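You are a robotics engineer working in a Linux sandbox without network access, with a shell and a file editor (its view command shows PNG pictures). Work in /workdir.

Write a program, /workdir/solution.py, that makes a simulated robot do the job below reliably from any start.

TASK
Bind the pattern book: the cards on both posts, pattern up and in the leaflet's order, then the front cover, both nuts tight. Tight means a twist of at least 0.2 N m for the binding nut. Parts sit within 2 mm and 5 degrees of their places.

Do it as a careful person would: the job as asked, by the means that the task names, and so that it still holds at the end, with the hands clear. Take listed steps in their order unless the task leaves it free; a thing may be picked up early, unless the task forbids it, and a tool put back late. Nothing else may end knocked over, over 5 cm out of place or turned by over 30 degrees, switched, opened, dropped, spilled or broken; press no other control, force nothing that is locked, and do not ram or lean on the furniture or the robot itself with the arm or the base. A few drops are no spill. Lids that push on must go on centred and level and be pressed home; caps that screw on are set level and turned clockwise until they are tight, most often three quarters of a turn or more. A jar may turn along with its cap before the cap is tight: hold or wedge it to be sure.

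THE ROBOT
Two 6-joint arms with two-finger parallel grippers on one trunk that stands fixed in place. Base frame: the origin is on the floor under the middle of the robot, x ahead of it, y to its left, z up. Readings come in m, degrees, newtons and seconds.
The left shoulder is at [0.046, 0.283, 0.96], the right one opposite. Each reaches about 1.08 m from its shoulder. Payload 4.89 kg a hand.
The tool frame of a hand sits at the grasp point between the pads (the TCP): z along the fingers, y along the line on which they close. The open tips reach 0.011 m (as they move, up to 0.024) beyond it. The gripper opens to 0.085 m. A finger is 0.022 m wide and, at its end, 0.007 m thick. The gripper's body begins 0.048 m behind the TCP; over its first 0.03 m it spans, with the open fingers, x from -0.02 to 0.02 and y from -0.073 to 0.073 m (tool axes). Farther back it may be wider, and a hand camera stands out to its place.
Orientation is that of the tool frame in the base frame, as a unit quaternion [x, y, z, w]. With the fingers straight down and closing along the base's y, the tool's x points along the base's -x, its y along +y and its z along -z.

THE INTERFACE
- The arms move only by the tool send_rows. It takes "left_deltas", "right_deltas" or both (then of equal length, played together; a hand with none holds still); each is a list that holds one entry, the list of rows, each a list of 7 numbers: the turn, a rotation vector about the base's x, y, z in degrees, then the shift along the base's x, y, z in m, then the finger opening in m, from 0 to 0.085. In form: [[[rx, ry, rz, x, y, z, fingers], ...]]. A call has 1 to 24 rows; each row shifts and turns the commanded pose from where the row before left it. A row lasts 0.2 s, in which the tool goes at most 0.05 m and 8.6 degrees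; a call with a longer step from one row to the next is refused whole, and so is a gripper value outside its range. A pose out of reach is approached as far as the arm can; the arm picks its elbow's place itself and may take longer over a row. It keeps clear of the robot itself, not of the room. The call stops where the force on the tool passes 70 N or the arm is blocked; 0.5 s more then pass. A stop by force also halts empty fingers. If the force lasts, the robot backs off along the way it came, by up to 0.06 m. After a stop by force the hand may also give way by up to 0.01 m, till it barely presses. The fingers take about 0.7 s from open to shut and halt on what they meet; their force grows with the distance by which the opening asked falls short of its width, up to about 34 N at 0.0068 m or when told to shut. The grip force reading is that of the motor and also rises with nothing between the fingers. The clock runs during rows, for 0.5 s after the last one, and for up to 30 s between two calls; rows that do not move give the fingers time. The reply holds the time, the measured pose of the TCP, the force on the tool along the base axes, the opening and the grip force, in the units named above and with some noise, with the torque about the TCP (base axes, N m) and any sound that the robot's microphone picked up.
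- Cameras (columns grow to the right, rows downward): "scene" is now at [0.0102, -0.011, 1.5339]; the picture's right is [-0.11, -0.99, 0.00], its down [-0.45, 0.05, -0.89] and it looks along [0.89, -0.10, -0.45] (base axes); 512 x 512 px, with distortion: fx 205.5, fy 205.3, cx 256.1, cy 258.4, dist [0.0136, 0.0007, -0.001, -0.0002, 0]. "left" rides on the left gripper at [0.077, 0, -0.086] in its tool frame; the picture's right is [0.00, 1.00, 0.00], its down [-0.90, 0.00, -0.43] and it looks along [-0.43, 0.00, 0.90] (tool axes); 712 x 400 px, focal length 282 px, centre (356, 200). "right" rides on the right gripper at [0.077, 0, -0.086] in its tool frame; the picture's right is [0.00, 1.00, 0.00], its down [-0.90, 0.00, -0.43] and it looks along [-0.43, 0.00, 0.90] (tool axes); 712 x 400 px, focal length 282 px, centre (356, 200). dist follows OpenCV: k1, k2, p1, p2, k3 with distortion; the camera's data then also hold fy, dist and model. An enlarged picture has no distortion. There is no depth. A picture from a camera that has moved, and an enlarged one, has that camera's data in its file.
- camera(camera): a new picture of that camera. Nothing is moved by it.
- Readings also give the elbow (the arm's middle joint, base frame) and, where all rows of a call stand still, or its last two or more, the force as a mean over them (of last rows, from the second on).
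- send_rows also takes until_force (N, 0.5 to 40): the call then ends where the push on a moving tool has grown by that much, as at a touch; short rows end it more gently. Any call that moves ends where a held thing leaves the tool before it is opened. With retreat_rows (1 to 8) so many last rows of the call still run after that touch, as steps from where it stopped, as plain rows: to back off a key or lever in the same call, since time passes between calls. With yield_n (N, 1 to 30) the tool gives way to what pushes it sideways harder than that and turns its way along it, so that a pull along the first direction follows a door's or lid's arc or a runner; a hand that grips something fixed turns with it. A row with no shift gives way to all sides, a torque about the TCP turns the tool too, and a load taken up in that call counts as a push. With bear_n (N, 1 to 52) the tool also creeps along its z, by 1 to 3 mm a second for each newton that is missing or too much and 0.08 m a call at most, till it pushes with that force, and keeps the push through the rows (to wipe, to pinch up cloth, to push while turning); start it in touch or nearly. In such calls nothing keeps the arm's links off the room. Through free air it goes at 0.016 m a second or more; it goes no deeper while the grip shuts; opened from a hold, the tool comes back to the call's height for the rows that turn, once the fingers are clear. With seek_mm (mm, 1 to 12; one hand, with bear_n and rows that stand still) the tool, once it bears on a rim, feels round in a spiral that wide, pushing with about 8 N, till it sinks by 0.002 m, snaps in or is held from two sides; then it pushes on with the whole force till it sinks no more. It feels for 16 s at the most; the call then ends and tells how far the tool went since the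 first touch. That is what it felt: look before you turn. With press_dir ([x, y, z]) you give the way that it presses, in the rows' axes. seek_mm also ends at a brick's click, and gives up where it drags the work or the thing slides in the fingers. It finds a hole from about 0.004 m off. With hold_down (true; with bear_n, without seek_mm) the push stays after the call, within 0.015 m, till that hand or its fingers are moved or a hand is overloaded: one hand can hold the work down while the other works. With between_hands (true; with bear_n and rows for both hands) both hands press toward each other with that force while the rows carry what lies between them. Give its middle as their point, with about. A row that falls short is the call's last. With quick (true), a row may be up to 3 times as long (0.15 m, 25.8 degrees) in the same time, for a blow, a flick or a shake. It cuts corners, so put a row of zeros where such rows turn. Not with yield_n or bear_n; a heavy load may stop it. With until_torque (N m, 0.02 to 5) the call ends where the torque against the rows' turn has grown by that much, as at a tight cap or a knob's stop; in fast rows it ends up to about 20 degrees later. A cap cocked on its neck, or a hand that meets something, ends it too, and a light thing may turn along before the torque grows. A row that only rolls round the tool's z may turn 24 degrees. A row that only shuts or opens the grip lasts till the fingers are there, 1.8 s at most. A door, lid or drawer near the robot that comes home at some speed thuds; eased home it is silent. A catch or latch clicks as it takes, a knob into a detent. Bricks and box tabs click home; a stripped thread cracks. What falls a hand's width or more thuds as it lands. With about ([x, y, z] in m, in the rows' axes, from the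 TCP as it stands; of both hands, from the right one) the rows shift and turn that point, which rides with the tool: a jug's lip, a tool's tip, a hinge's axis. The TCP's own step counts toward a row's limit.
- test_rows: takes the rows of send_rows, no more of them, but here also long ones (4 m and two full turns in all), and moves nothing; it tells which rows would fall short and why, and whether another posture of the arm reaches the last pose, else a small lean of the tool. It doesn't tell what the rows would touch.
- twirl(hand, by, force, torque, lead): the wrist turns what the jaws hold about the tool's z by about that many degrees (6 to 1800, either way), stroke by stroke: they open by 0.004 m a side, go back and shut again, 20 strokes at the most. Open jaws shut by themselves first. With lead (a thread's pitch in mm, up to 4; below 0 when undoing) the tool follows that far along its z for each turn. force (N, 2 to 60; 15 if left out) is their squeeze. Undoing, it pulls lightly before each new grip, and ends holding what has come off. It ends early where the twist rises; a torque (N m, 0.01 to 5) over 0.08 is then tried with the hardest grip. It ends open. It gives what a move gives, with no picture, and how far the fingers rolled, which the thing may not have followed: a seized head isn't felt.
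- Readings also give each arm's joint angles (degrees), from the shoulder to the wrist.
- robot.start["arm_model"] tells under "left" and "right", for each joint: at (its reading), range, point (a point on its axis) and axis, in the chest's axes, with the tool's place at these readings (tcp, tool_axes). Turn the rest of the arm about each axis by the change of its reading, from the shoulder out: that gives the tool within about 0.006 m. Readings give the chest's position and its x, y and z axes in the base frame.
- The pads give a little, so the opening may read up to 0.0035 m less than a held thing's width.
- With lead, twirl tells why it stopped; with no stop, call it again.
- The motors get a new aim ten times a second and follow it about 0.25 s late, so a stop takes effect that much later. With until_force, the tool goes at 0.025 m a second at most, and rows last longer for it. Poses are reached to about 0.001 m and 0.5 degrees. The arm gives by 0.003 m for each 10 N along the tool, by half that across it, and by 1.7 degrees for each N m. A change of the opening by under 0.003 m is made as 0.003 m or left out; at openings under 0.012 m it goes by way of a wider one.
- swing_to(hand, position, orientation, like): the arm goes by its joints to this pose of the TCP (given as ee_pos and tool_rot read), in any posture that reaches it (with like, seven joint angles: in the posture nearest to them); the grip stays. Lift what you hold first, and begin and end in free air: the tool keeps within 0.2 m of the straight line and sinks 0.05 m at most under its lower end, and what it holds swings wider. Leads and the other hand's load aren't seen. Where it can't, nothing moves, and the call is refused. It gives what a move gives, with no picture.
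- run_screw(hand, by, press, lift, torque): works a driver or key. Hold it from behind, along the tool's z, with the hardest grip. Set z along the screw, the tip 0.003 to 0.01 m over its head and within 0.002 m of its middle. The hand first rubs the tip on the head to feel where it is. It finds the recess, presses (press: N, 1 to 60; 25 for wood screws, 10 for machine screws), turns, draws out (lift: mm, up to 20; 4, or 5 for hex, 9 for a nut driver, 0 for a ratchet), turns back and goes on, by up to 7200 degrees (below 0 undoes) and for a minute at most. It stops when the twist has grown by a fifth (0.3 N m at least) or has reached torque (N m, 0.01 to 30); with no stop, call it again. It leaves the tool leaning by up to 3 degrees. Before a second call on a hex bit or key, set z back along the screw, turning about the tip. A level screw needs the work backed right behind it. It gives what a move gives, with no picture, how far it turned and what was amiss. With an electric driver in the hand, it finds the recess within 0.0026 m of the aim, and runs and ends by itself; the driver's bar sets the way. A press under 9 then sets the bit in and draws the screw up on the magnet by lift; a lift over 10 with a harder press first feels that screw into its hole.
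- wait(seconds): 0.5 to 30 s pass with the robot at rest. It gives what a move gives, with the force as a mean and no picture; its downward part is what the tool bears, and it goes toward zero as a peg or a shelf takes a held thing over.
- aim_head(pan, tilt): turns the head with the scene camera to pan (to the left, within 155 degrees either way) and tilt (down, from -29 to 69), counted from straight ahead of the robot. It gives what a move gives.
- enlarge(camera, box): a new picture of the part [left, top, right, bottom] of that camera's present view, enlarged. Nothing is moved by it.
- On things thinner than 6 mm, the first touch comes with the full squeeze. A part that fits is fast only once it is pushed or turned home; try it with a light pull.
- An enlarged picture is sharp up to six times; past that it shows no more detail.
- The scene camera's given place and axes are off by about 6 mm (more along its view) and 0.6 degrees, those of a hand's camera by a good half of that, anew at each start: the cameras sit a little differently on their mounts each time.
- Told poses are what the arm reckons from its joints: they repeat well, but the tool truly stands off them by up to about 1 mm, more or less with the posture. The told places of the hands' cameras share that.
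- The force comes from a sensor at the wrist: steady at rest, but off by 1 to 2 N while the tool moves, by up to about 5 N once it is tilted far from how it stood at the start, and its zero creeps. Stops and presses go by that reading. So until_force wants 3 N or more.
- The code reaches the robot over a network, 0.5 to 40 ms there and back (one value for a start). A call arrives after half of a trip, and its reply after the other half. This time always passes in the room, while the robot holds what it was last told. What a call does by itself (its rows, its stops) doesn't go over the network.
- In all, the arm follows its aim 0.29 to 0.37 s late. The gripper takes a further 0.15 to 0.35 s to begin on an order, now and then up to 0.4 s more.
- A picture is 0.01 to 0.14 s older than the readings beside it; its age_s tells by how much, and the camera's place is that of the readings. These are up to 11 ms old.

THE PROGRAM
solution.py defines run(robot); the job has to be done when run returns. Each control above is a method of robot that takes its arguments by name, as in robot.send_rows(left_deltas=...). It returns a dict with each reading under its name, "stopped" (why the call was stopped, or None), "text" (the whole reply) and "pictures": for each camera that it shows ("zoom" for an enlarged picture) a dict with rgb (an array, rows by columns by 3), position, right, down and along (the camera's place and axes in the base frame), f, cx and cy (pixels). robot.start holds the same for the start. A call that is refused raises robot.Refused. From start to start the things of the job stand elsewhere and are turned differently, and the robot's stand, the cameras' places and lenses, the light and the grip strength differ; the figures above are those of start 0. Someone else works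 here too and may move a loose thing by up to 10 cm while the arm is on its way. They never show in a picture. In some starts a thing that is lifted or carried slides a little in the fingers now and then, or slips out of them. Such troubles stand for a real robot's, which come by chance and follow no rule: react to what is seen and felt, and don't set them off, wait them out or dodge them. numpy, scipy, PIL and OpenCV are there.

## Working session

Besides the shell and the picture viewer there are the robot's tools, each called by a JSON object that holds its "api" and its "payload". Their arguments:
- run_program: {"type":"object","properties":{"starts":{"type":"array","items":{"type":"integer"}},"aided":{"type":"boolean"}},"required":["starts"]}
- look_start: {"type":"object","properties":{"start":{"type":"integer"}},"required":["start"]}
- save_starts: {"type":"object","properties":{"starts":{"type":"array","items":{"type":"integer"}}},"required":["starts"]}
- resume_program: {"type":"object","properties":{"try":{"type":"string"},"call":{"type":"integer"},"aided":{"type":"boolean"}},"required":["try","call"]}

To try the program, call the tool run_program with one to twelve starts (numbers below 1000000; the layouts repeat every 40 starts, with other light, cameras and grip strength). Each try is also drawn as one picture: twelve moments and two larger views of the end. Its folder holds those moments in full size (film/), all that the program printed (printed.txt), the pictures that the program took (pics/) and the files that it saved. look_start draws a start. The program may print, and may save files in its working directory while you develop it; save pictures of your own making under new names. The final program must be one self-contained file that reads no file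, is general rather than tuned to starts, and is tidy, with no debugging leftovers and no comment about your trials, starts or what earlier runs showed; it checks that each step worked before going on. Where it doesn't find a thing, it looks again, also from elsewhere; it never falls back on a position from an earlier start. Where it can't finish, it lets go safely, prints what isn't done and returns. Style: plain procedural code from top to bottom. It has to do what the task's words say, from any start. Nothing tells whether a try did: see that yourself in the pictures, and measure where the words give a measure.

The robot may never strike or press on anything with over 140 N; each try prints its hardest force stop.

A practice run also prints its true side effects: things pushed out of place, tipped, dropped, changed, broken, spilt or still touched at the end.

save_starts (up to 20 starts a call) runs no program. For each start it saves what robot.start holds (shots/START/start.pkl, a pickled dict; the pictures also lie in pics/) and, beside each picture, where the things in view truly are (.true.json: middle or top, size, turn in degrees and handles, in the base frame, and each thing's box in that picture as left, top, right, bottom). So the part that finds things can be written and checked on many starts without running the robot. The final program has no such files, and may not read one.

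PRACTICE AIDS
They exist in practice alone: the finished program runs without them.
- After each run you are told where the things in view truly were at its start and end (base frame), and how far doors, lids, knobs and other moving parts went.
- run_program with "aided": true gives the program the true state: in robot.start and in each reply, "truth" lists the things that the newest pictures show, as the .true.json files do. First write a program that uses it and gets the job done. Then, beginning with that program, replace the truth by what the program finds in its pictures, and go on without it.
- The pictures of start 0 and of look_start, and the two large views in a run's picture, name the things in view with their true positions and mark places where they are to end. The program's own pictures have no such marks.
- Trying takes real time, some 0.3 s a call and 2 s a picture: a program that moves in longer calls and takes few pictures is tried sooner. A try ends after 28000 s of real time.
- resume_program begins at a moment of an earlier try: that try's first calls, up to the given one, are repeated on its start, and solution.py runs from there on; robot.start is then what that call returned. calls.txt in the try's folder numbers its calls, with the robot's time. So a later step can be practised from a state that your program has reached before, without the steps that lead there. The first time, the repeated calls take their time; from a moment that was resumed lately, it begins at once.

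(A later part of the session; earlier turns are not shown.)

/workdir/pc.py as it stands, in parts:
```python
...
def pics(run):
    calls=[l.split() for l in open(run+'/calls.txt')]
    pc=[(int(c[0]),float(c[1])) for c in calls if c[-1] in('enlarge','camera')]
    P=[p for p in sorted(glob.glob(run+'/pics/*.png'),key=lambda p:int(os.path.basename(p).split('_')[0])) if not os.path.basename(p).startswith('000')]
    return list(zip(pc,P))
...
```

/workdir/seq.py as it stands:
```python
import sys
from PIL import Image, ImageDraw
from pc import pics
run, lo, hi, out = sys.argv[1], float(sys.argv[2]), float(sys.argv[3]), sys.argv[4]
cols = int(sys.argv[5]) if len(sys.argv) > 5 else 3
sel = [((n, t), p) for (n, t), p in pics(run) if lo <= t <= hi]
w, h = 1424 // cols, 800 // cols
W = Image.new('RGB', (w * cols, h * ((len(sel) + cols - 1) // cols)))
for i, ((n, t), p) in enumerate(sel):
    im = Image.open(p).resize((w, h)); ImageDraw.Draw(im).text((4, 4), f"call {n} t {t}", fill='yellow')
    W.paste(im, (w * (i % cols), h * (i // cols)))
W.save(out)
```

```bash
cd /workdir && cat src/d_find.py | grep -v '^ *note('
```

```text
# ---------------------------------------------------------------- finding the things

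def bright_quads(view):
    """Corners of bright four-sided patches, clockwise from the top left one."""
    smooth = cv2.GaussianBlur(view["rgb"], (0, 0), 0.7)
    for channel, level in itertools.product((1, 2), range(50, 250, 8)):
        bright = (smooth[..., channel] > level).astype(np.uint8)
        for outline in cv2.findContours(bright, cv2.RETR_LIST, cv2.CHAIN_APPROX_SIMPLE)[0]:
            area = cv2.contourArea(outline)
            if area > 0.003 * bright.size:
                hull = cv2.convexHull(outline)
                corners = cv2.approxPolyDP(hull, 0.02 * cv2.arcLength(hull, True), True)[:, 0]
                if len(corners) == 4 and 0.85 < area / cv2.contourArea(corners) < 1.1:
                    first = np.argmin(corners.sum(axis=1))
                    yield np.roll(corners, -first, axis=0).astype(np.float32)


def find_board(view):
    """The pose of the kit's board, x along it, or None."""
    eye, found = view["pose"][:3, 3], []
    for corners in bright_quads(view):
        rays = rays_of(view, corners)
        if rays[:, 2].max() < -0.2:
            below = rays / -rays[:, 2:]
            sides = np.linalg.norm(np.roll(below, -1, axis=0) - below, axis=1)
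            drop = BOARD_LENGTH / sides[::2].mean()
            misfit = np.abs(sides * drop - np.tile([BOARD_LENGTH, BOARD_WIDTH], 2)).max()
            along = below[1] + below[2] - below[0] - below[3]
            if misfit < 0.03 and 0.4 < eye[2] - drop < 1.1:
                found.append([*(eye + drop * below.mean(axis=0)), np.arctan2(along[1], along[0])])
    if not found:
        return None
    *middle, yaw = np.median(found, axis=0)
    return level_pose(middle, np.degrees(yaw))


def colour_misfits(rgb, names, paleness=1.0):
    hue, saturation, value = cv2.cvtColor(np.float32([[rgb]]), cv2.COLOR_RGB2HSV)[0, 0]
    hues, saturations, values = np.array([COLOURS[name] for name in names]).T
    tint = paleness * saturation * np.exp(1j * np.radians(hue - hues)) - saturations
    return np.hypot(np.abs(tint) / 0.12, np.log((value + 1e-3) / values) / 0.55)


def read_leaflet(view):
    """The cards' order, from the card that each of the steps 2 to 8 shows on top, or None."""
    readings = []
    for corners in bright_quads(view):
        flat = np.float32([[0, 0], [400, 0], [400, 300], [0, 300]])
        sheet = cv2.warpPerspective(view["rgb"], cv2.getPerspectiveTransform(corners, flat),
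                                    (400, 300))
        white = np.percentile(sheet, 70, axis=(0, 1)) + 1
        misfits = []
        for step in range(1, 1 + len(CARDS)):
            x, y = 55 + 97 * (step % 4), 68 + 87 * (step // 4)
            card = np.median(sheet[y - 6:y + 6, x - 25:x + 25], axis=(0, 1))
            misfits.append(colour_misfits(card / white, CARDS, paleness=1.3))
        steps, cards = linear_sum_assignment(misfits)
        readings.append((np.array(misfits)[steps, cards].max(), [CARDS[i] for i in cards]))
    misfit, order = min(readings, default=(np.inf, None))
    return order if misfit < 3 else None


def name_of(view, pose):
    """Which card lies at a pose, by its colour beside that of the board, or None."""
    rgb, free, _ = plan_view(view, pose, 0.085, 0.048, 0.002)
    face, around = np.zeros_like(free), free.copy()
    face[12:-12, 12:-12], around[6:-6, 6:-6] = free[12:-12, 12:-12], 0
    if face.sum() < 400 or around.sum() < 200:
        return None
    light = (np.percentile(rgb[around > 0], 60, axis=0) + 1) / BOARD_RGB
    misfits = colour_misfits(np.median(rgb[face > 0], axis=0) / light, COLOURS)
    name = list(COLOURS)[np.argmin(misfits)]
    if name == COVER:
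        cloth, label = np.median(rgb[12:-12, 12:-12, 1]), np.percentile(rgb[22:-22, 30:-30, 1], 65)
        name = COVER if label > 2.1 * cloth else BACK
    return name if misfits.min() < 2 and name != "board" else None


def pattern_of(view, pose):
    """The fine drawing on a card's face, free of light and shade."""
    rgb, free, _ = plan_view(view, pose, 0.062, 0.025, 0.001)
    gray = np.log(rgb.sum(axis=2, dtype=np.float32) + 20)
    detail = cv2.GaussianBlur(gray, (0, 0), 1.3) - cv2.GaussianBlur(gray, (0, 0), 4)
    return np.tanh(detail / 0.1) * cv2.erode(free, np.ones((9, 9), np.uint8))


def face_of(view, pose):
    """What a card is known by from now on: its pattern, and marks in its frame."""
    places, looks = marks_in(view, pose, CARD_LENGTH / 2, CARD_WIDTH / 2)
    return {"pattern": pattern_of(view, pose)[2:-2, 2:-2], "looks": looks,
            "places": carried(np.linalg.inv(pose), places) * [1, 1, 0]}


def fit_card(view, pose, shift, turn):
    """A card's pose near a guess, or None if its outline and its holes don't show there."""
    outline = outline_wire(eye_in(pose, view), CARD_THICKNESS)
    pose = fit_wire(view, pose, outline, shift, turn, rounds=10)
    pose = fit_wire(view, pose, np.vstack([outline, holes_wire()]), np.minimum(shift, 0.001),
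                    np.minimum(turn, 1), rounds=10)
    sides, holes = edge_support(view, pose, outline), edge_support(view, pose, holes_wire())
    return pose if sides > 0.7 and holes > 0.3 and sides + holes > 1.25 else None


def likeness(view, face, pose):
    return cv2.matchTemplate(pattern_of(view, pose), face["pattern"], cv2.TM_CCORR_NORMED).max()


def best_fit(view, cards):
    """Of some poses for a card, or Nones, the one that suits the picture best, or None."""
    def support(card):
        wires = outline_wire(eye_in(card, view), CARD_THICKNESS), holes_wire()
        return sum(edge_support(view, card, wire) for wire in wires) - tilt_of(card) / 200

    return max((card for card in cards if card is not None), key=support, default=None)


def fit_known_card(view, face, pose, shift, turn):
    """The pose of the card with this face near a guess, or None.

    It is also sought narrowly, since edges beside the card can draw a wide search off."""
    pose = best_fit(view, [fit_card(view, pose, *share * np.array([shift, turn]))
                           for share in (1, 0.3)])
    return pose if pose is not None and likeness(view, face, pose) > 0.5 else None


def poses_by_marks(view, face, spot):
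    """The pose, if any, in which a face's marks show round a spot, however high or tilted."""
    places, looks = marks_in(view, make_pose(spot), 0.25, 0.25)
    pairs = np.array(paired_marks(face["looks"], looks, 0.85))
    if len(pairs) < 8:
        return []
    points, pixels = face["places"][pairs[:, 0]], project(view, places[pairs[:, 1]])
    agree = cv2.findHomography(points[:, :2] * 1000, pixels, cv2.RANSAC, 2.0)[1].ravel() > 0
    if len(np.unique(pairs[agree, 1])) < 7:
        return []
    solved, turn, shift = cv2.solvePnP(points[agree], pixels[agree], view["lens"], None,
                                       flags=cv2.SOLVEPNP_IPPE)
    if not solved or not np.isfinite([turn, shift]).all():
        return []
    return [view["pose"] @ make_pose(shift.ravel(), np.degrees(turn.ravel()))]


def both_ways(poses):
    return [pose @ level_pose(0, yaw) for pose in poses for yaw in (0, 180)]


def find_known_card(view, face, spot):
    """The pose of the card with this face round a spot, or None."""
    outlines = sorted(both_ways(card_outlines(view, spot, 0.25, 0.002)),
                      key=lambda pose: -likeness(view, face, pose))
    level = [fit_known_card(view, face, pose, (0.002, 0.002, 0.003), (1, 1, 2))
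             for pose in outlines[:3]]
    tilted = [fit_known_card(view, face, pose, (0.003, 0.003, 0.005), (5, 4, 2))
              for pose in outlines[:1] + poses_by_marks(view, face, spot)]
    return best_fit(view, level + tilted)


def find_cards(view, spot, radius, names):
    """The poses of those cards with these names that lie round a spot, by name."""
    cards = {}
    for pose in card_outlines(view, spot, radius, 0.002):
        name = name_of(view, pose)
        for height, tilt in ((0.0005, 0.5), (0.004, 3)):
            if name in names and name not in cards:
                doubts = (0.002, 0.002, height), (tilt, tilt, 2)
                card = best_fit(view, [fit_card(view, way, *doubts) for way in both_ways([pose])])
                if card is not None:
                    cards[name] = card
    return cards


def fit_nut(view, pose, shift, turn=(0, 0, 0), least=0.5):
    """A nut's pose near a guess, or None if too small a share of its rim and bore shows there."""
    pose = fit_wire(view, pose, nut_wire(eye_in(pose, view)), shift, turn, rounds=18)
    rim = edge_support(view, pose, arc_wire(0, NUT_FACE_RADIUS, 40))
    bore = edge_support(view, pose, arc_wire(0, BORE_RADIUS, 40))
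    return pose if (3 * rim + bore) / 4 > least else None


def find_nuts(view, spot, radius):
    """The poses of the nuts round a spot, whose tops are about as high as it."""
    fits = [fit_nut(view, pose, (0.003, 0.003, 0.001), least=0.7)
            for pose in nut_outlines(view, spot, radius, 0.0015)]
    return [pose for pose in fits if pose is not None]


def fit_book(view, book, level, feet):
    """The back cover's pose near a guess, by its bare posts and the stack on it, or None."""
    eye = eye_in(book, view)
    posts, top = posts_wire(eye, feet, level), outline_wire(eye - level * UP, 0)
    top[:, 2], top[:, 6] = level, 0.4
    book = fit_wire(view, book, np.vstack([posts, top]), (0.0015, 0.0015, 0.001), (0, 0, 0.7))
    seen = edge_support(view, book, posts) > 0.45 and edge_support(view, book, top) > 0.55
    return book if seen else None
```

```bash
cd /workdir && cp solution.py final_v3.py && cp -r src src_bak5 && cat audit.py | head -40
```

```text
import glob,re,sys,collections,numpy as np
G=collections.defaultdict(list)
for f in sum([glob.glob(f'runs/{a}_*/log.txt') for a in sys.argv[1:]],[]):
    for l in open(f):
        if '@' not in l: continue
        body,ch=l.rsplit('@',1); w=body.split(); ch=ch.strip().split('/'); run=f.split('/')[1][9:]
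        k=w[2]
        if k=='card' and 'find_cards' not in ch and 'find_known_card' not in ch: G['card',[c for c in ch if not c.startswith('fit')][0]].append((float(w[-2]),float(w[-1]),run,w[0]))
        if k=='nut': G['nut',ch[1]].append((float(w[-2]),float(w[-1]),run,w[0]))
        if k=='book': G['book',ch[2]].append((float(w[-2]),float(w[-1]),run,w[0]))
        if k=='like' and w[3]!='False' and 'find_known_card' not in ch: G['like',ch[1]].append((float(w[3]),0,run,w[0]))
ok={'card':lambda a,b:min(a-.7,b-.3,(a+b-1.25)),'nut':lambda a,b:min(a-.35,(2*a+b-1.45)/2),'book':lambda a,b:min(a-.45,b-.55),'like':lambda a,b:a-.5}
for k,v in sorted(G.items()):
    v=sorted(v,key=lambda e:ok[k[0]](e[0],e[1]))
    acc=[e for e in v if ok[k[0]](e[0],e[1])>0]; rej=[e for e in v if ok[k[0]](e[0],e[1])<=0]
    f=lambda es:' '.join(f"{a}/{b}({r}:{n})" for a,b,r,n in es)
    print(k,len(acc),'acc:',f(acc[:5]),'|',len(rej),'rej:',f(rej[-4:]))
```

{"api": "run_program", "payload": {"starts": [280,282,284,286,287,289,290,293,295,297,298,300]}}

```text
start 280: the program ran to its end; ended at 891 s after 599 calls; force stops 0; side effects: none; picture: runs/041_start280/film.png
truly, at the start (base frame, m): black pattern card middle [0.831, -0.185, 0.762], turned -90.0 degrees; purple pattern card middle [0.931, 0.305, 0.762], turned -90.0 degrees; blue pattern card middle [0.931, -0.345, 0.762], turned -90.0 degrees; green pattern card middle [0.831, 0.145, 0.762], turned -90.0 degrees; yellow pattern card middle [0.931, -0.185, 0.762], turned -90.0 degrees; orange pattern card middle [0.831, 0.305, 0.762], turned -90.0 degrees; red pattern card middle [0.931, 0.145, 0.762], turned -90.0 degrees; front cover middle [0.831, -0.345, 0.763], turned -90.0 degrees; binding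 nut middle [0.806, 0.02, 0.76], turned -90.0 degrees; binding nut middle [0.806, -0.06, 0.76], turned -90.0 degrees
truly, at the end (base frame, m): black pattern card middle [0.901, -0.02, 0.766], turned -90.0 degrees; purple pattern card middle [0.901, -0.02, 0.769], turned -91.0 degrees; blue pattern card middle [0.901, -0.02, 0.772], turned -90.0 degrees; green pattern card middle [0.901, -0.02, 0.775], turned -90.0 degrees; yellow pattern card middle [0.901, -0.02, 0.778], turned -90.0 degrees; orange pattern card middle [0.901, -0.019, 0.781], turned -90.0 degrees; red pattern card middle [0.901, -0.019, 0.784], turned -90.0 degrees; front cover middle [0.901, -0.019, 0.788], turned -90.0 degrees; binding nut middle [0.917, -0.062, 0.797], turned -119.0 degrees; binding nut middle [0.917, 0.022, 0.797], turned -111.0 degrees
nut: the nut isn't where it was seen
The book is bound: black, purple, blue, green, yellow, orange, red, front cover, both nuts tight.

start 282: the program ran to its end; ended at 732 s after 444 calls; force stops 0; side effects: none; picture: runs/041_start282/film.png
truly, at the start (base frame, m): black pattern card middle [0.731, 0.015, 0.762], turned -90.0 degrees; purple pattern card middle [0.831, 0.505, 0.762], turned -90.0 degrees; blue pattern card middle [0.831, -0.145, 0.762], turned -90.0 degrees; green pattern card middle [0.731, 0.345, 0.762], turned -90.0 degrees; yellow pattern card middle [0.831, 0.015, 0.762], turned -90.0 degrees; orange pattern card middle [0.731, 0.505, 0.762], turned -90.0 degrees; red pattern card middle [0.831, 0.345, 0.762], turned -90.0 degrees; front cover middle [0.731, -0.145, 0.763], turned -90.0 degrees; binding nut middle [0.715, 0.221, 0.76], turned -105.0 degrees; binding nut middle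 [0.706, 0.14, 0.76], turned -90.0 degrees; back cover middle [0.801, 0.18, 0.783], turned -90.0 degrees; kit board middle [0.781, 0.18, 0.752], turned -90.0 degrees
truly, at the end (base frame, m): black pattern card middle [0.801, 0.18, 0.766], turned -91.0 degrees; purple pattern card middle [0.801, 0.18, 0.769], turned -91.0 degrees; blue pattern card middle [0.801, 0.179, 0.772], turned -91.0 degrees; green pattern card middle [0.801, 0.179, 0.775], turned -90.0 degrees; yellow pattern card middle [0.8, 0.179, 0.778], turned -91.0 degrees; orange pattern card middle [0.801, 0.179, 0.781], turned -91.0 degrees; red pattern card middle [0.801, 0.18, 0.784], turned -91.0 degrees; front cover middle [0.8, 0.18, 0.788], turned -91.0 degrees; binding nut middle [0.816, 0.137, 0.797], turned -133.0 degrees; binding nut middle [0.817, 0.221, 0.797], turned -115.0 degrees
The book is bound: black, purple, blue, green, yellow, orange, red, front cover, both nuts tight.

start 284: the program ran to its end; ended at 719 s after 439 calls; force stops 0; side effects: none; picture: runs/041_start284/film.png
truly, at the start (base frame, m): black pattern card middle [0.731, -0.035, 0.762], turned -90.0 degrees; purple pattern card middle [0.831, 0.455, 0.762], turned -90.0 degrees; blue pattern card middle [0.831, -0.195, 0.762], turned -90.0 degrees; green pattern card middle [0.731, 0.295, 0.762], turned -90.0 degrees; yellow pattern card middle [0.831, -0.035, 0.762], turned -90.0 degrees; orange pattern card middle [0.731, 0.455, 0.762], turned -90.0 degrees; red pattern card middle [0.831, 0.295, 0.762], turned -90.0 degrees; front cover middle [0.731, -0.195, 0.763], turned -90.0 degrees; binding nut middle [0.706, 0.17, 0.76], turned -90.0 degrees; binding nut middle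 [0.716, 0.097, 0.76], turned -73.0 degrees; back cover middle [0.801, 0.13, 0.783], turned -90.0 degrees; kit board middle [0.781, 0.13, 0.752], turned -90.0 degrees
truly, at the end (base frame, m): black pattern card middle [0.801, 0.131, 0.766], turned -91.0 degrees; purple pattern card middle [0.801, 0.131, 0.769], turned -91.0 degrees; blue pattern card middle [0.801, 0.13, 0.772], turned -91.0 degrees; green pattern card middle [0.801, 0.131, 0.775], turned -90.0 degrees; yellow pattern card middle [0.801, 0.13, 0.778], turned -90.0 degrees; orange pattern card middle [0.801, 0.13, 0.781], turned -90.0 degrees; red pattern card middle [0.8, 0.13, 0.784], turned -91.0 degrees; front cover middle [0.801, 0.13, 0.788], turned -91.0 degrees; binding nut middle [0.816, 0.088, 0.797], turned -121.0 degrees; binding nut middle [0.817, 0.172, 0.797], turned -98.0 degrees
The book is bound: black, purple, blue, green, yellow, orange, red, front cover, both nuts tight.

start 286: the program ran to its end; ended at 794 s after 460 calls; force stops 0; side effects: none; picture: runs/041_start286/film.png
truly, at the start (base frame, m): black pattern card middle [0.731, -0.135, 0.762], turned -90.0 degrees; purple pattern card middle [0.831, 0.355, 0.762], turned -90.0 degrees; blue pattern card middle [0.831, -0.295, 0.762], turned -90.0 degrees; green pattern card middle [0.731, 0.195, 0.762], turned -90.0 degrees; yellow pattern card middle [0.831, -0.135, 0.762], turned -90.0 degrees; orange pattern card middle [0.731, 0.355, 0.762], turned -90.0 degrees; red pattern card middle [0.831, 0.195, 0.762], turned -90.0 degrees; front cover middle [0.731, -0.295, 0.763], turned -90.0 degrees; binding nut middle [0.698, 0.047, 0.76], turned 17.0 degrees; binding nut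 middle [0.703, -0.03, 0.76], turned -105.0 degrees; kit board middle [0.781, 0.03, 0.752], turned -90.0 degrees; back cover middle [0.801, 0.03, 0.783], turned -90.0 degrees
truly, at the end (base frame, m): black pattern card middle [0.801, 0.031, 0.766], turned -91.0 degrees; purple pattern card middle [0.801, 0.03, 0.769], turned -90.0 degrees; blue pattern card middle [0.801, 0.031, 0.772], turned -91.0 degrees; green pattern card middle [0.8, 0.031, 0.775], turned -91.0 degrees; yellow pattern card middle [0.801, 0.03, 0.778], turned -90.0 degrees; orange pattern card middle [0.8, 0.031, 0.781], turned -90.0 degrees; red pattern card middle [0.801, 0.03, 0.784], turned -90.0 degrees; front cover middle [0.8, 0.03, 0.788], turned -90.0 degrees; binding nut middle [0.816, -0.012, 0.797], turned -12.0 degrees; binding nut middle [0.817, 0.072, 0.797], turned -131.0 degrees
The book is bound: black, purple, blue, green, yellow, orange, red, front cover, both nuts tight.

start 287: the program ran to its end; ended at 736 s after 443 calls; force stops 0; side effects: none; picture: runs/041_start287/film.png
truly, at the start (base frame, m): black pattern card middle [0.781, -0.135, 0.762], turned -90.0 degrees; purple pattern card middle [0.881, 0.355, 0.762], turned -90.0 degrees; blue pattern card middle [0.881, -0.295, 0.762], turned -90.0 degrees; green pattern card middle [0.781, 0.195, 0.762], turned -90.0 degrees; yellow pattern card middle [0.881, -0.135, 0.762], turned -90.0 degrees; orange pattern card middle [0.781, 0.355, 0.762], turned -90.0 degrees; red pattern card middle [0.881, 0.195, 0.762], turned -90.0 degrees; front cover middle [0.781, -0.295, 0.763], turned -90.0 degrees; binding nut middle [0.756, 0.07, 0.76], turned -90.0 degrees; binding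 nut middle [0.756, -0.01, 0.76], turned -90.0 degrees; kit board middle [0.831, 0.03, 0.752], turned -90.0 degrees; back cover middle [0.851, 0.03, 0.783], turned -90.0 degrees
truly, at the end (base frame, m): black pattern card middle [0.851, 0.031, 0.766], turned -90.0 degrees; purple pattern card middle [0.851, 0.031, 0.769], turned -90.0 degrees; blue pattern card middle [0.851, 0.03, 0.772], turned -90.0 degrees; green pattern card middle [0.85, 0.03, 0.775], turned -91.0 degrees; yellow pattern card middle [0.85, 0.03, 0.778], turned -91.0 degrees; orange pattern card middle [0.85, 0.03, 0.781], turned -90.0 degrees; red pattern card middle [0.851, 0.031, 0.784], turned -91.0 degrees; front cover middle [0.85, 0.03, 0.788], turned -91.0 degrees; binding nut middle [0.866, -0.012, 0.797], turned -118.0 degrees; binding nut middle [0.867, 0.072, 0.797], turned -117.0 degrees
The book is bound: black, purple, blue, green, yellow, orange, red, front cover, both nuts tight.

start 289: the program ran to its end; ended at 705 s after 447 calls; force stops 0; side effects: none; picture: runs/041_start289/film.png
truly, at the start (base frame, m): black pattern card middle [0.731, 0.015, 0.762], turned -90.0 degrees; purple pattern card middle [0.831, 0.505, 0.762], turned -90.0 degrees; blue pattern card middle [0.831, -0.145, 0.762], turned -90.0 degrees; green pattern card middle [0.731, 0.345, 0.762], turned -90.0 degrees; yellow pattern card middle [0.831, 0.015, 0.762], turned -90.0 degrees; orange pattern card middle [0.731, 0.505, 0.762], turned -90.0 degrees; red pattern card middle [0.831, 0.345, 0.762], turned -90.0 degrees; front cover middle [0.731, -0.145, 0.763], turned -90.0 degrees; binding nut middle [0.706, 0.22, 0.76], turned -90.0 degrees; binding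 nut middle [0.694, 0.129, 0.76], turned 76.0 degrees; back cover middle [0.801, 0.18, 0.783], turned -90.0 degrees; kit board middle [0.781, 0.18, 0.752], turned -90.0 degrees
truly, at the end (base frame, m): black pattern card middle [0.801, 0.18, 0.766], turned -90.0 degrees; purple pattern card middle [0.801, 0.18, 0.769], turned -91.0 degrees; blue pattern card middle [0.801, 0.18, 0.772], turned -91.0 degrees; green pattern card middle [0.801, 0.181, 0.775], turned -91.0 degrees; yellow pattern card middle [0.801, 0.181, 0.778], turned -91.0 degrees; orange pattern card middle [0.801, 0.18, 0.781], turned -91.0 degrees; red pattern card middle [0.801, 0.181, 0.784], turned -91.0 degrees; front cover middle [0.801, 0.18, 0.788], turned -91.0 degrees; binding nut middle [0.817, 0.138, 0.797], turned -119.0 degrees; binding nut middle [0.817, 0.222, 0.797], turned 53.0 degrees
The book is bound: black, purple, blue, green, yellow, orange, red, front cover, both nuts tight.

start 290: the program ran to its end; ended at 730 s after 446 calls; force stops 0; side effects: none; picture: runs/041_start290/film.png
truly, at the start (base frame, m): black pattern card middle [0.731, 0.015, 0.762], turned -90.0 degrees; purple pattern card middle [0.831, 0.505, 0.762], turned -90.0 degrees; blue pattern card middle [0.831, -0.145, 0.762], turned -90.0 degrees; green pattern card middle [0.731, 0.345, 0.762], turned -90.0 degrees; yellow pattern card middle [0.831, 0.015, 0.762], turned -90.0 degrees; orange pattern card middle [0.731, 0.505, 0.762], turned -90.0 degrees; red pattern card middle [0.831, 0.345, 0.762], turned -90.0 degrees; front cover middle [0.731, -0.145, 0.763], turned -90.0 degrees; binding nut middle [0.706, 0.22, 0.76], turned -90.0 degrees; binding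 nut middle [0.706, 0.14, 0.76], turned -90.0 degrees; back cover middle [0.801, 0.18, 0.783], turned -90.0 degrees; kit board middle [0.781, 0.18, 0.752], turned -90.0 degrees
truly, at the end (base frame, m): black pattern card middle [0.801, 0.181, 0.766], turned -91.0 degrees; purple pattern card middle [0.801, 0.181, 0.769], turned -91.0 degrees; blue pattern card middle [0.8, 0.181, 0.772], turned -91.0 degrees; green pattern card middle [0.801, 0.18, 0.775], turned -90.0 degrees; yellow pattern card middle [0.801, 0.18, 0.778], turned -90.0 degrees; orange pattern card middle [0.8, 0.18, 0.781], turned -91.0 degrees; red pattern card middle [0.8, 0.181, 0.784], turned -90.0 degrees; front cover middle [0.8, 0.18, 0.788], turned -91.0 degrees; binding nut middle [0.816, 0.138, 0.797], turned -121.0 degrees; binding nut middle [0.817, 0.222, 0.797], turned -109.0 degrees
nut: the fingers didn't close on the thing
The book is bound: black, purple, blue, green, yellow, orange, red, front cover, both nuts tight.

start 293: the program ran to its end; ended at 793 s after 446 calls; force stops 0; side effects: none; picture: runs/041_start293/film.png
truly, at the start (base frame, m): black pattern card middle [0.781, -0.135, 0.762], turned -90.0 degrees; purple pattern card middle [0.881, 0.355, 0.762], turned -90.0 degrees; blue pattern card middle [0.881, -0.295, 0.762], turned -90.0 degrees; green pattern card middle [0.781, 0.195, 0.762], turned -90.0 degrees; yellow pattern card middle [0.881, -0.135, 0.762], turned -90.0 degrees; orange pattern card middle [0.781, 0.355, 0.762], turned -90.0 degrees; red pattern card middle [0.881, 0.195, 0.762], turned -90.0 degrees; front cover middle [0.781, -0.295, 0.763], turned -90.0 degrees; binding nut middle [0.741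, 0.055, 0.76], turned -13.0 degrees; binding nut middle [0.756, -0.01, 0.76], turned -90.0 degrees
truly, at the end (base frame, m): black pattern card middle [0.851, 0.03, 0.766], turned -90.0 degrees; purple pattern card middle [0.851, 0.031, 0.769], turned -90.0 degrees; blue pattern card middle [0.851, 0.03, 0.772], turned -91.0 degrees; green pattern card middle [0.851, 0.03, 0.775], turned -90.0 degrees; yellow pattern card middle [0.851, 0.03, 0.778], turned -91.0 degrees; orange pattern card middle [0.851, 0.03, 0.781], turned -91.0 degrees; red pattern card middle [0.851, 0.03, 0.784], turned -90.0 degrees; front cover middle [0.851, 0.03, 0.788], turned -91.0 degrees; binding nut middle [0.866, -0.012, 0.797], turned -42.0 degrees; binding nut middle [0.867, 0.072, 0.797], turned -114.0 degrees
The book is bound: black, purple, blue, green, yellow, orange, red, front cover, both nuts tight.

start 295: the program ran to its end; ended at 942 s after 552 calls; force stops 0; side effects: none; picture: runs/041_start295/film.png
truly, at the start (base frame, m): black pattern card middle [0.831, -0.035, 0.762], turned -90.0 degrees; purple pattern card middle [0.931, 0.455, 0.762], turned -90.0 degrees; blue pattern card middle [0.931, -0.195, 0.762], turned -90.0 degrees; green pattern card middle [0.831, 0.295, 0.762], turned -90.0 degrees; yellow pattern card middle [0.931, -0.035, 0.762], turned -90.0 degrees; orange pattern card middle [0.831, 0.455, 0.762], turned -90.0 degrees; red pattern card middle [0.931, 0.295, 0.762], turned -90.0 degrees; front cover middle [0.831, -0.195, 0.763], turned -90.0 degrees; binding nut middle [0.806, 0.17, 0.76], turned -90.0 degrees; binding nut middle [0.814, 0.1, 0.76], turned 89.0 degrees; back cover middle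 [0.901, 0.13, 0.783], turned -90.0 degrees; kit board middle [0.881, 0.13, 0.752], turned -90.0 degrees
truly, at the end (base frame, m): black pattern card middle [0.901, 0.131, 0.766], turned -91.0 degrees; purple pattern card middle [0.901, 0.13, 0.769], turned -91.0 degrees; blue pattern card middle [0.901, 0.131, 0.772], turned -91.0 degrees; green pattern card middle [0.901, 0.13, 0.775], turned -90.0 degrees; yellow pattern card middle [0.9, 0.131, 0.778], turned -90.0 degrees; orange pattern card middle [0.9, 0.131, 0.781], turned -91.0 degrees; red pattern card middle [0.9, 0.131, 0.784], turned -91.0 degrees; front cover middle [0.901, 0.131, 0.788], turned -91.0 degrees; binding nut middle [0.916, 0.088, 0.797], turned -115.0 degrees; binding nut middle [0.917, 0.172, 0.797], turned 63.0 degrees
front cover: the card doesn't show in the fingers
front cover: the card doesn't show in the fingers
front cover: the card doesn't show in the fingers
the left arm was stopped: stopped in row 8 (left hand): the held thing left the tool; the commanded pose is now the measured one
The book is bound: black, purple, blue, green, yellow, orange, red, front cover, both nuts tight.

start 297: the program ran to its end; ended at 774 s after 459 calls; force stops 0; side effects: none; picture: runs/041_start297/film.png
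truly, at the start (base frame, m): black pattern card middle [0.731, -0.085, 0.762], turned -90.0 degrees; purple pattern card middle [0.831, 0.405, 0.762], turned -90.0 degrees; blue pattern card middle [0.831, -0.245, 0.762], turned -90.0 degrees; green pattern card middle [0.731, 0.245, 0.762], turned -90.0 degrees; yellow pattern card middle [0.831, -0.085, 0.762], turned -90.0 degrees; orange pattern card middle [0.731, 0.405, 0.762], turned -90.0 degrees; red pattern card middle [0.831, 0.245, 0.762], turned -90.0 degrees; front cover middle [0.731, -0.245, 0.763], turned -90.0 degrees; binding nut middle [0.706, 0.12, 0.76], turned -90.0 degrees; binding nut middle [0.706, 0.04, 0.76], turned -90.0 degrees; back cover middle [0.801, 0.08, 0.783], turned -90.0 degrees; kit board middle [0.781, 0.08, 0.752], turned -90.0 degrees
truly, at the end (base frame, m): black pattern card middle [0.801, 0.081, 0.766], turned -90.0 degrees; purple pattern card middle [0.801, 0.081, 0.769], turned -90.0 degrees; blue pattern card middle [0.801, 0.081, 0.772], turned -90.0 degrees; green pattern card middle [0.801, 0.081, 0.775], turned -90.0 degrees; yellow pattern card middle [0.801, 0.081, 0.778], turned -90.0 degrees; orange pattern card middle [0.801, 0.08, 0.781], turned -90.0 degrees; red pattern card middle [0.801, 0.08, 0.784], turned -90.0 degrees; front cover middle [0.801, 0.081, 0.788], turned -90.0 degrees; binding nut middle [0.817, 0.038, 0.797], turned -124.0 degrees; binding nut middle [0.817, 0.122, 0.797], turned -119.0 degrees
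nut: the fingers didn't close on the thing
The book is bound: black, purple, blue, green, yellow, orange, red, front cover, both nuts tight.

start 298: the program ran to its end; ended at 825 s after 506 calls; force stops 0; side effects: none; picture: runs/041_start298/film.png
truly, at the start (base frame, m): black pattern card middle [0.831, -0.085, 0.762], turned -90.0 degrees; purple pattern card middle [0.931, 0.405, 0.762], turned -90.0 degrees; blue pattern card middle [0.931, -0.245, 0.762], turned -90.0 degrees; green pattern card middle [0.831, 0.245, 0.762], turned -90.0 degrees; yellow pattern card middle [0.931, -0.085, 0.762], turned -90.0 degrees; orange pattern card middle [0.831, 0.405, 0.762], turned -90.0 degrees; red pattern card middle [0.931, 0.245, 0.762], turned -90.0 degrees; front cover middle [0.831, -0.245, 0.763], turned -90.0 degrees; binding nut middle [0.806, 0.12, 0.76], turned -90.0 degrees; binding nut middle [0.825, 0.033, 0.76], turned -177.0 degrees; kit board middle [0.881, 0.08, 0.752], turned -90.0 degrees; back cover middle [0.901, 0.08, 0.783], turned -90.0 degrees
truly, at the end (base frame, m): black pattern card middle [0.901, 0.081, 0.766], turned -90.0 degrees; purple pattern card middle [0.901, 0.081, 0.769], turned -91.0 degrees; blue pattern card middle [0.901, 0.081, 0.772], turned -91.0 degrees; green pattern card middle [0.901, 0.081, 0.775], turned -91.0 degrees; yellow pattern card middle [0.901, 0.081, 0.778], turned -91.0 degrees; orange pattern card middle [0.901, 0.081, 0.781], turned -91.0 degrees; red pattern card middle [0.901, 0.081, 0.784], turned -91.0 degrees; front cover middle [0.901, 0.081, 0.788], turned -90.0 degrees; binding nut middle [0.917, 0.038, 0.797], turned -125.0 degrees; binding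 nut middle [0.917, 0.122, 0.797], turned 157.0 degrees
The book is bound: black, purple, blue, green, yellow, orange, red, front cover, both nuts tight.

start 300: the program ran to its end; ended at 806 s after 481 calls; force stops 0; side effects: none; picture: runs/041_start300/film.png
truly, at the start (base frame, m): black pattern card middle [0.731, -0.135, 0.762], turned -90.0 degrees; purple pattern card middle [0.831, 0.355, 0.762], turned -90.0 degrees; blue pattern card middle [0.831, -0.295, 0.762], turned -90.0 degrees; green pattern card middle [0.731, 0.195, 0.762], turned -90.0 degrees; yellow pattern card middle [0.831, -0.135, 0.762], turned -90.0 degrees; orange pattern card middle [0.731, 0.355, 0.762], turned -90.0 degrees; red pattern card middle [0.831, 0.195, 0.762], turned -90.0 degrees; front cover middle [0.731, -0.295, 0.763], turned -90.0 degrees; binding nut middle [0.726, 0.08, 0.76], turned 109.0 degrees; binding nut middle [0.706, -0.01, 0.76], turned -90.0 degrees; back cover middle [0.801, 0.03, 0.783], turned -90.0 degrees; kit board middle [0.781, 0.03, 0.752], turned -90.0 degrees
truly, at the end (base frame, m): black pattern card middle [0.801, 0.03, 0.766], turned -91.0 degrees; purple pattern card middle [0.801, 0.03, 0.769], turned -91.0 degrees; blue pattern card middle [0.801, 0.03, 0.772], turned -91.0 degrees; green pattern card middle [0.801, 0.03, 0.775], turned -91.0 degrees; yellow pattern card middle [0.801, 0.03, 0.778], turned -91.0 degrees; orange pattern card middle [0.801, 0.03, 0.781], turned -91.0 degrees; red pattern card middle [0.801, 0.03, 0.784], turned -90.0 degrees; front cover middle [0.801, 0.029, 0.788], turned -90.0 degrees; binding nut middle [0.817, -0.012, 0.797], turned 79.0 degrees; binding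 nut middle [0.817, 0.072, 0.797], turned -116.0 degrees
yellow: the right arm was stopped: stopped in row 5 (right hand): the held thing left the tool; the commanded pose is now the measured one
The book is bound: black, purple, blue, green, yellow, orange, red, front cover, both nuts tight.
```

```bash
cd /workdir && cmp solution.py final_v3.py && cat runs/041_start295/printed.txt && cat pc.py && python3 - <<'EOF'
from pc import pics
for (n,t),p in pics('runs/041_start295'):
    if 330<t<640: print(n,t,p.split('/')[-1],end=' | ')
EOF
```

```text
front cover: the card doesn't show in the fingers
front cover: the card doesn't show in the fingers
front cover: the card doesn't show in the fingers
the left arm was stopped: stopped in row 8 (left hand): the held thing left the tool; the commanded pose is now the measured one
The book is bound: black, purple, blue, green, yellow, orange, red, front cover, both nuts tight.
import sys,glob,os
def pics(run):
    calls=[l.split() for l in open(run+'/calls.txt')]
    pc=[(int(c[0]),float(c[1])) for c in calls if c[-1] in('enlarge','camera')]
    P=[p for p in sorted(glob.glob(run+'/pics/*.png'),key=lambda p:int(os.path.basename(p).split('_')[0])) if not os.path.basename(p).startswith('000')]
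    return list(zip(pc,P))
if __name__=='__main__':
    print(' '.join(f"{n}:{t:.0f}:{os.path.basename(p)[:5]}" for (n,t),p in pics(sys.argv[1])))
212 332.5 247_zoom.png | 214 337.1 250_left.png | 221 348.2 257_zoom.png | 228 361.6 265_zoom.png | 230 366.2 267_left.png | 237 377.7 275_zoom.png | 241 384.3 279_zoom.png | 243 389.1 281_left.png | 246 399.0 285_right.png | 249 409.7 288_zoom.png | 251 414.2 290_left.png | 258 424.7 298_zoom.png | 266 433.9 306_zoom.png | 268 437.8 308_zoom.png | 269 437.9 309_zoom.png | 271 440.2 311_left.png | 273 443.2 314_zoom.png | 281 453.8 322_zoom.png | 289 469.0 331_zoom.png | 290 469.1 332_zoom.png | 295 475.9 337_zoom.png | 298 480.0 340_zoom.png | 
```

View /workdir/runs/041_start295/film.png

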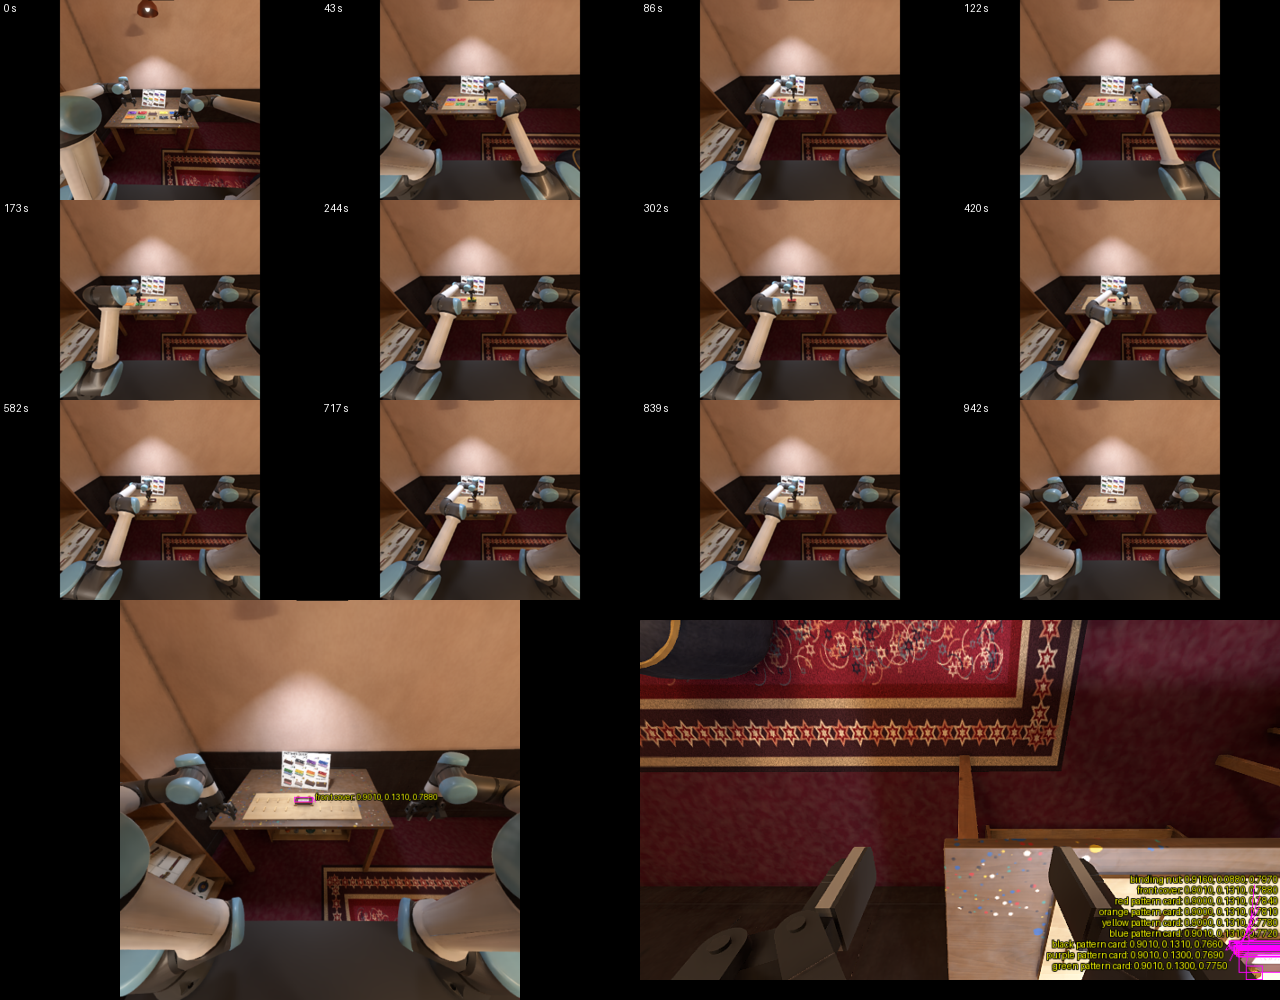

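```bash
cd /workdir && python3 seq.py runs/041_start295 315 434 /tmp/s.png 3
```

```text
(no output)
```

View /tmp/s.png

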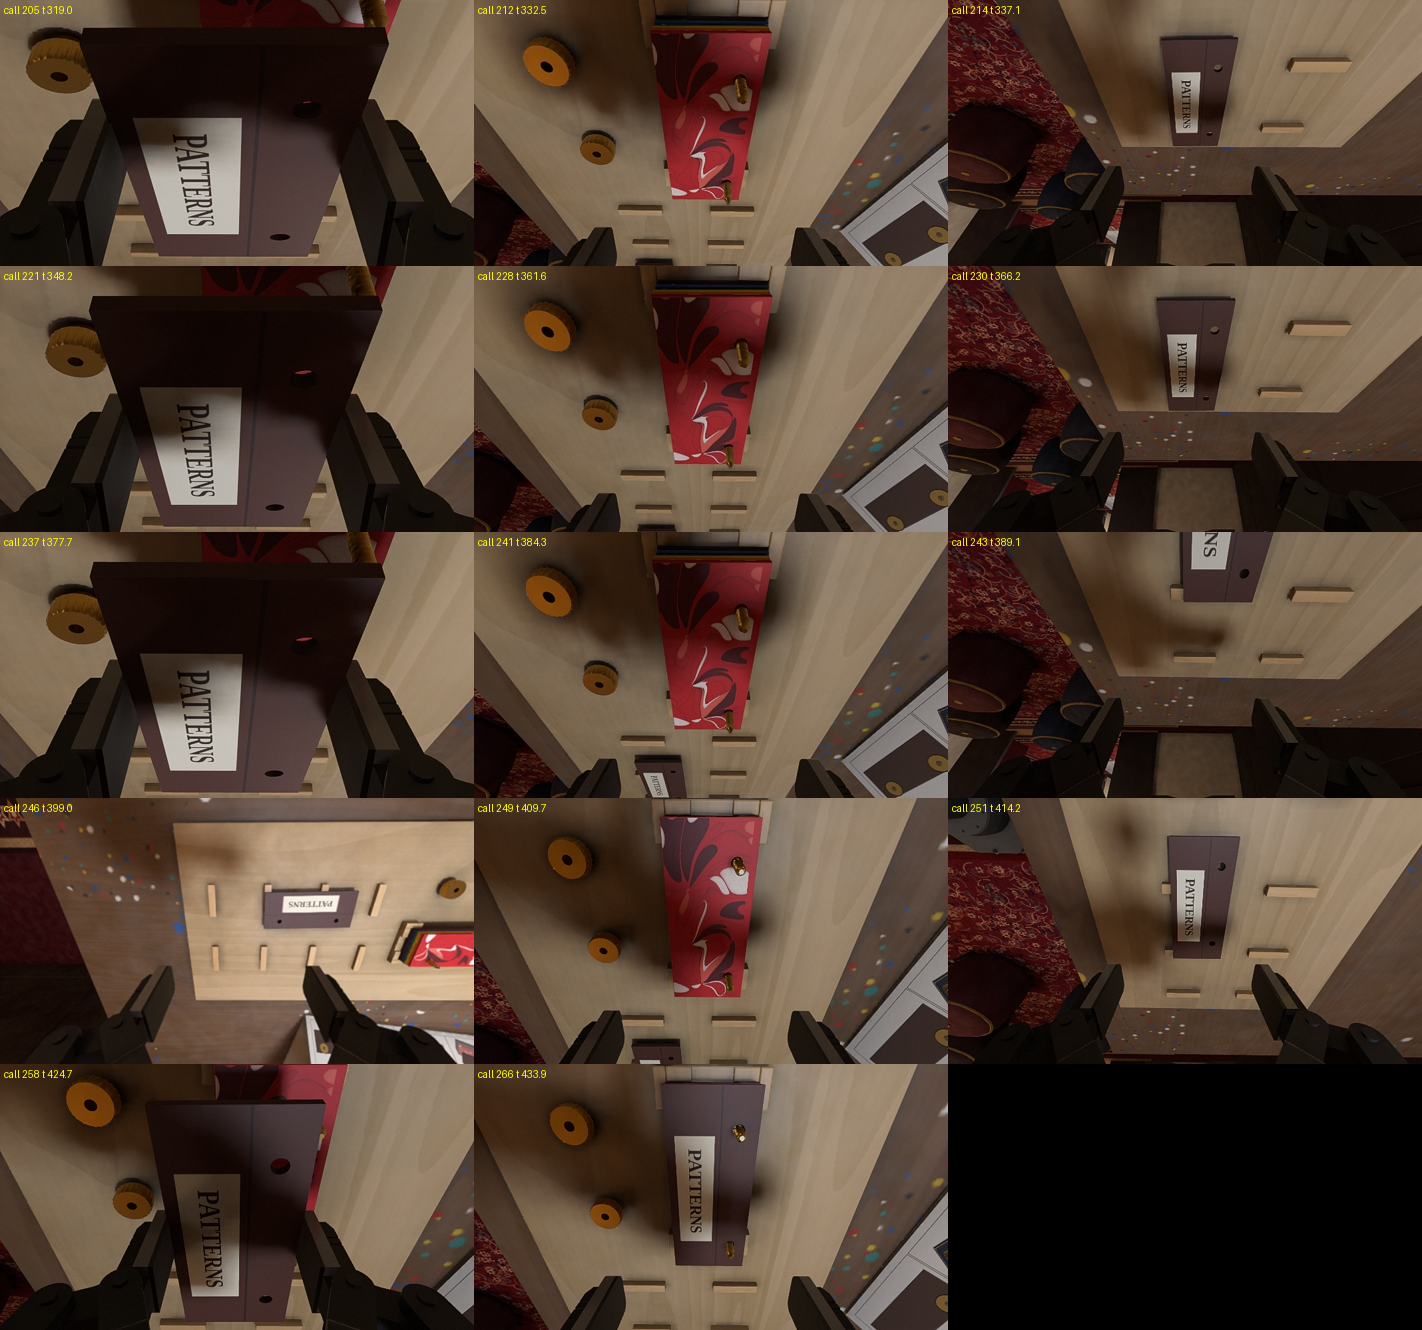

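```bash
cd /workdir && cat dev.py; cat runs/041_start295/pics/257_zoom.json | head -c 1200; echo; python3 pc.py runs/041_start295 | cut -c1-700; python3 audit.py 030 031 035 036 2>/dev/null | cut -c1-420
```

```text
import glob,json,numpy as np,cv2,re,time
np.set_printoptions(precision=4,suppress=True,linewidth=170)
import os
def note(*a): print("     ",*a)
for f in sorted(glob.glob('/workdir/src/[a-z]_*.py')): exec(compile(open(f).read(),f,'exec'))
NOM=np.eye(4); NOM[:3,:3]=np.array([[0,1,0],[-0.9028,0,-0.43],[-0.43,0,0.9028]]).T; NOM[:3,3]=[0.077,0,-0.086]
def load(f,gap=None,mount=None):
    f=f[:-4] if f.endswith('.png') else f
    c=json.load(open(f+'.json')); c['rgb']=cv2.imread(f+'.png')[:,:,::-1].copy()
    v=make_view(c); v['name']=f
    if mount is not None: v['pose']=v['told']@mount
    if gap is not None: hide_gripper(v,v['told']@np.linalg.inv(NOM),gap,0.001 if mount is not None else 0.005)
    return v
def truth_of(s):
    T={}
    for c in ['scene','left','right']:
        for t in json.load(open(f'/workdir/shots/{s%40}/pics/000_{c}.true.json'))['things']: T[t['name'].split()[0]+(str(t['centre'][1]) if 'nut' in t['name'] else '')]=t
    return T
def save(ims,cols=2,f='/workdir/pics/m.png',scale=1):
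    H=max(i.shape[0] for i in ims); W=max(i.shape[1] for i in ims); T=[]
    for i in ims:
        t=np.zeros((H,W,3),np.uint8); t[:i.shape[0],:i.shape[1]]=i; T.append(t)
    while len(T)%cols: T.append(np.zeros_like(T[0]))
    m=np.vstack([np.hstack(T[i:i+cols]) for i in range(0,len(T),cols)])
    if scale!=1: m=cv2.resize(m,None,fx=scale,fy=scale,interpolation=cv2.INTER_AREA)
    cv2.imwrite(f,m[:,:,::-1])
def draw(im,view,pose,wire,col=(0,255,0)):
    for u in project(view,carried(pose,wire[:,:3])):
        if 0<=u[0]<im.shape[1]-1 and 0<=u[1]<im.shape[0]-1: im[int(round(u[1])),int(round(u[0]))]=col
    return im
def nearest(T,p):
    k=min(T,key=lambda k:np.linalg.norm(np.array(T[k]['centre'][:2])-p[:2])); return k,((p[:2]-T[k]['centre'][:2])*1000).round(1)
def mounts_of(run):
    M=[[float(x) for x in re.search(r'mount \[(.*?)\]',l)[1].split()] for l in open(run+'/log.txt') if ' mount ' in l]
    return {h:make_pose(np.array(m[:3])/1000,m[3:6]) for h,m in zip(SIDE,M)}
def wrapped(a): return (a+180)%360-180
{"position": [0.8802, 0.2549, 0.8818], "right": [1.0, 0.0103, -0.0026], "down": [0.0086, -0.6379, 0.7701], "along": [0.0063, -0.7701, -0.6379], "f": 672.1, "cx": 340.5, "cy": 102.4, "age_s": 0.043}
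4:5:005_z 7:10:009_l 9:14:011_l 11:15:014_l 13:17:016_l 15:20:018_l 18:33:022_r 20:37:025_r 22:38:027_r 24:40:029_r 26:43:032_r 29:56:036_l 31:60:039_z 33:62:041_z 35:64:043_l 42:74:052_z 49:84:060_z 51:86:063_z 53:89:065_l 61:101:075_z 68:111:084_z 71:119:088_r 84:144:104_z 86:146:107_l 94:158:116_z 101:167:124_z 103:169:126_z 105:171:128_l 112:181:136_z 122:194:148_z 125:203:151_r 138:229:166_z 140:231:169_l 147:241:176_z 157:254:187_z 159:255:189_z 161:258:192_l 168:270:199_z 175:279:207_z 177:281:209_z 179:283:211_l 187:295:220_z 194:303:228_z 196:305:230_z 198:308:232_l 205:319:240_z 212:332:247_z 214:337:250_l 221:348:257_z 228:362:265_z 230:366:267_l 237:378:275_z 241:384:279_z 243:38
('book', 'bind_card') 154 acc: 0.65/0.57(250:301) 0.69/0.58(245:365) 0.88/0.58(247:170) 0.91/0.6(250:169) 0.89/0.6(253:155) | 4 rej: 0.21/0.59(240:442) 0.23/0.68(250:415) 0.44/0.58(248:245) 0.88/0.54(248:397)
('book', 'bind_nut') 12 acc: 0.69/0.89(240:671) 0.88/0.79(248:568) 0.74/0.94(250:573) 0.76/0.91(245:662) 0.78/0.87(240:482) | 0 rej: 
('book', 'search_book') 8 acc: 0.82/0.89(250:31) 0.79/0.9(242:31) 0.85/0.9(247:30) 0.87/0.9(253:32) 0.8/0.91(245:31) | 0 rej: 
('card', 'card_on_posts') 350 acc: 0.81/0.45(247:69) 0.71/0.75(240:219) 0.71/0.75(240:219) 0.71/0.61(240:295) 0.71/0.62(240:389) | 472 rej: 0.7/0.64(253:87) 0.7/0.56(253:217) 0.7/0.66(248:48) 0.7/0.73(248:452)
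('card', 'take_card') 272 acc: 0.73/0.59(242:184) 0.76/0.65(248:55) 0.77/0.75(242:195) 0.8/1.0(250:54) 0.8/1.0(250:54) | 108 rej: 0.66/0.91(242:213) 0.66/0.93(242:225) 0.66/0.92(242:229) 0.67/0.91(242:209)
('card', 'thread_card') 51 acc: 0.91/0.87(240:365) 0.93/0.98(240:467) 0.95/0.89(247:372) 0.95/0.89(247:424) 0.95/0.91(240:133) | 0 rej: 
('like', 'card_on_posts') 64 acc: 0.55/0(242:211) 0.56/0(253:68) 0.59/0(250:227) 0.59/0(248:245) 0.64/0(248:245) | 210 rej: 0.18/0(250:381) 0.18/0(253:294) 0.18/0(253:294) 0.37/0(242:342)
('like', 'take_card') 177 acc: 0.62/0(250:179) 0.63/0(240:168) 0.67/0(248:456) 0.73/0(242:294) 0.76/0(253:399) | 3 rej: 0.37/0(248:55) 0.46/0(245:191) 0.5/0(253:165)
('nut', 'bind_nut') 24 acc: 0.8/1.0(248:708) 0.82/1.0(248:870) 0.86/0.96(250:592) 0.87/1.0(245:701) 0.87/0.97(247:624) | 12 rej: 0.14/0.57(250:573) 0.07/0.72(253:502) 0.15/0.72(248:568) 0.21/0.69(247:470)
('nut', 'centre_on_nut') 24 acc: 0.83/1.0(240:510) 0.86/1.0(248:716) 0.88/1.0(248:713) 0.89/1.0(247:629) 0.89/1.0(250:475) | 0 rej: 
('nut', 'find_nuts') 37 acc: 0.4/0.74(250:452) 0.58/0.4(250:575) 0.42/0.74(245:535) 0.61/0.37(253:504) 0.6/0.4(253:630) | 66 rej: 0.36/0.68(245:535) 0.39/0.63(250:452) 0.34/0.83(240:484) 0.45/0.54(250:575)
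('nut', 'start_nut') 16 acc: 0.69/1.0(250:461) 0.71/1.0(250:584) 0.73/1.0(247:614) 0.73/1.0(240:682) 0.75/1.0(245:673) | 0 rej: 
('nut', 'take_nut') 12 acc: 0.73/0.48(248:572) 0.83/0.51(250:454) 0.89/0.45(245:666) 0.9/0.43(247:474) 0.74/1.0(248:692) | 0 rej: 
```

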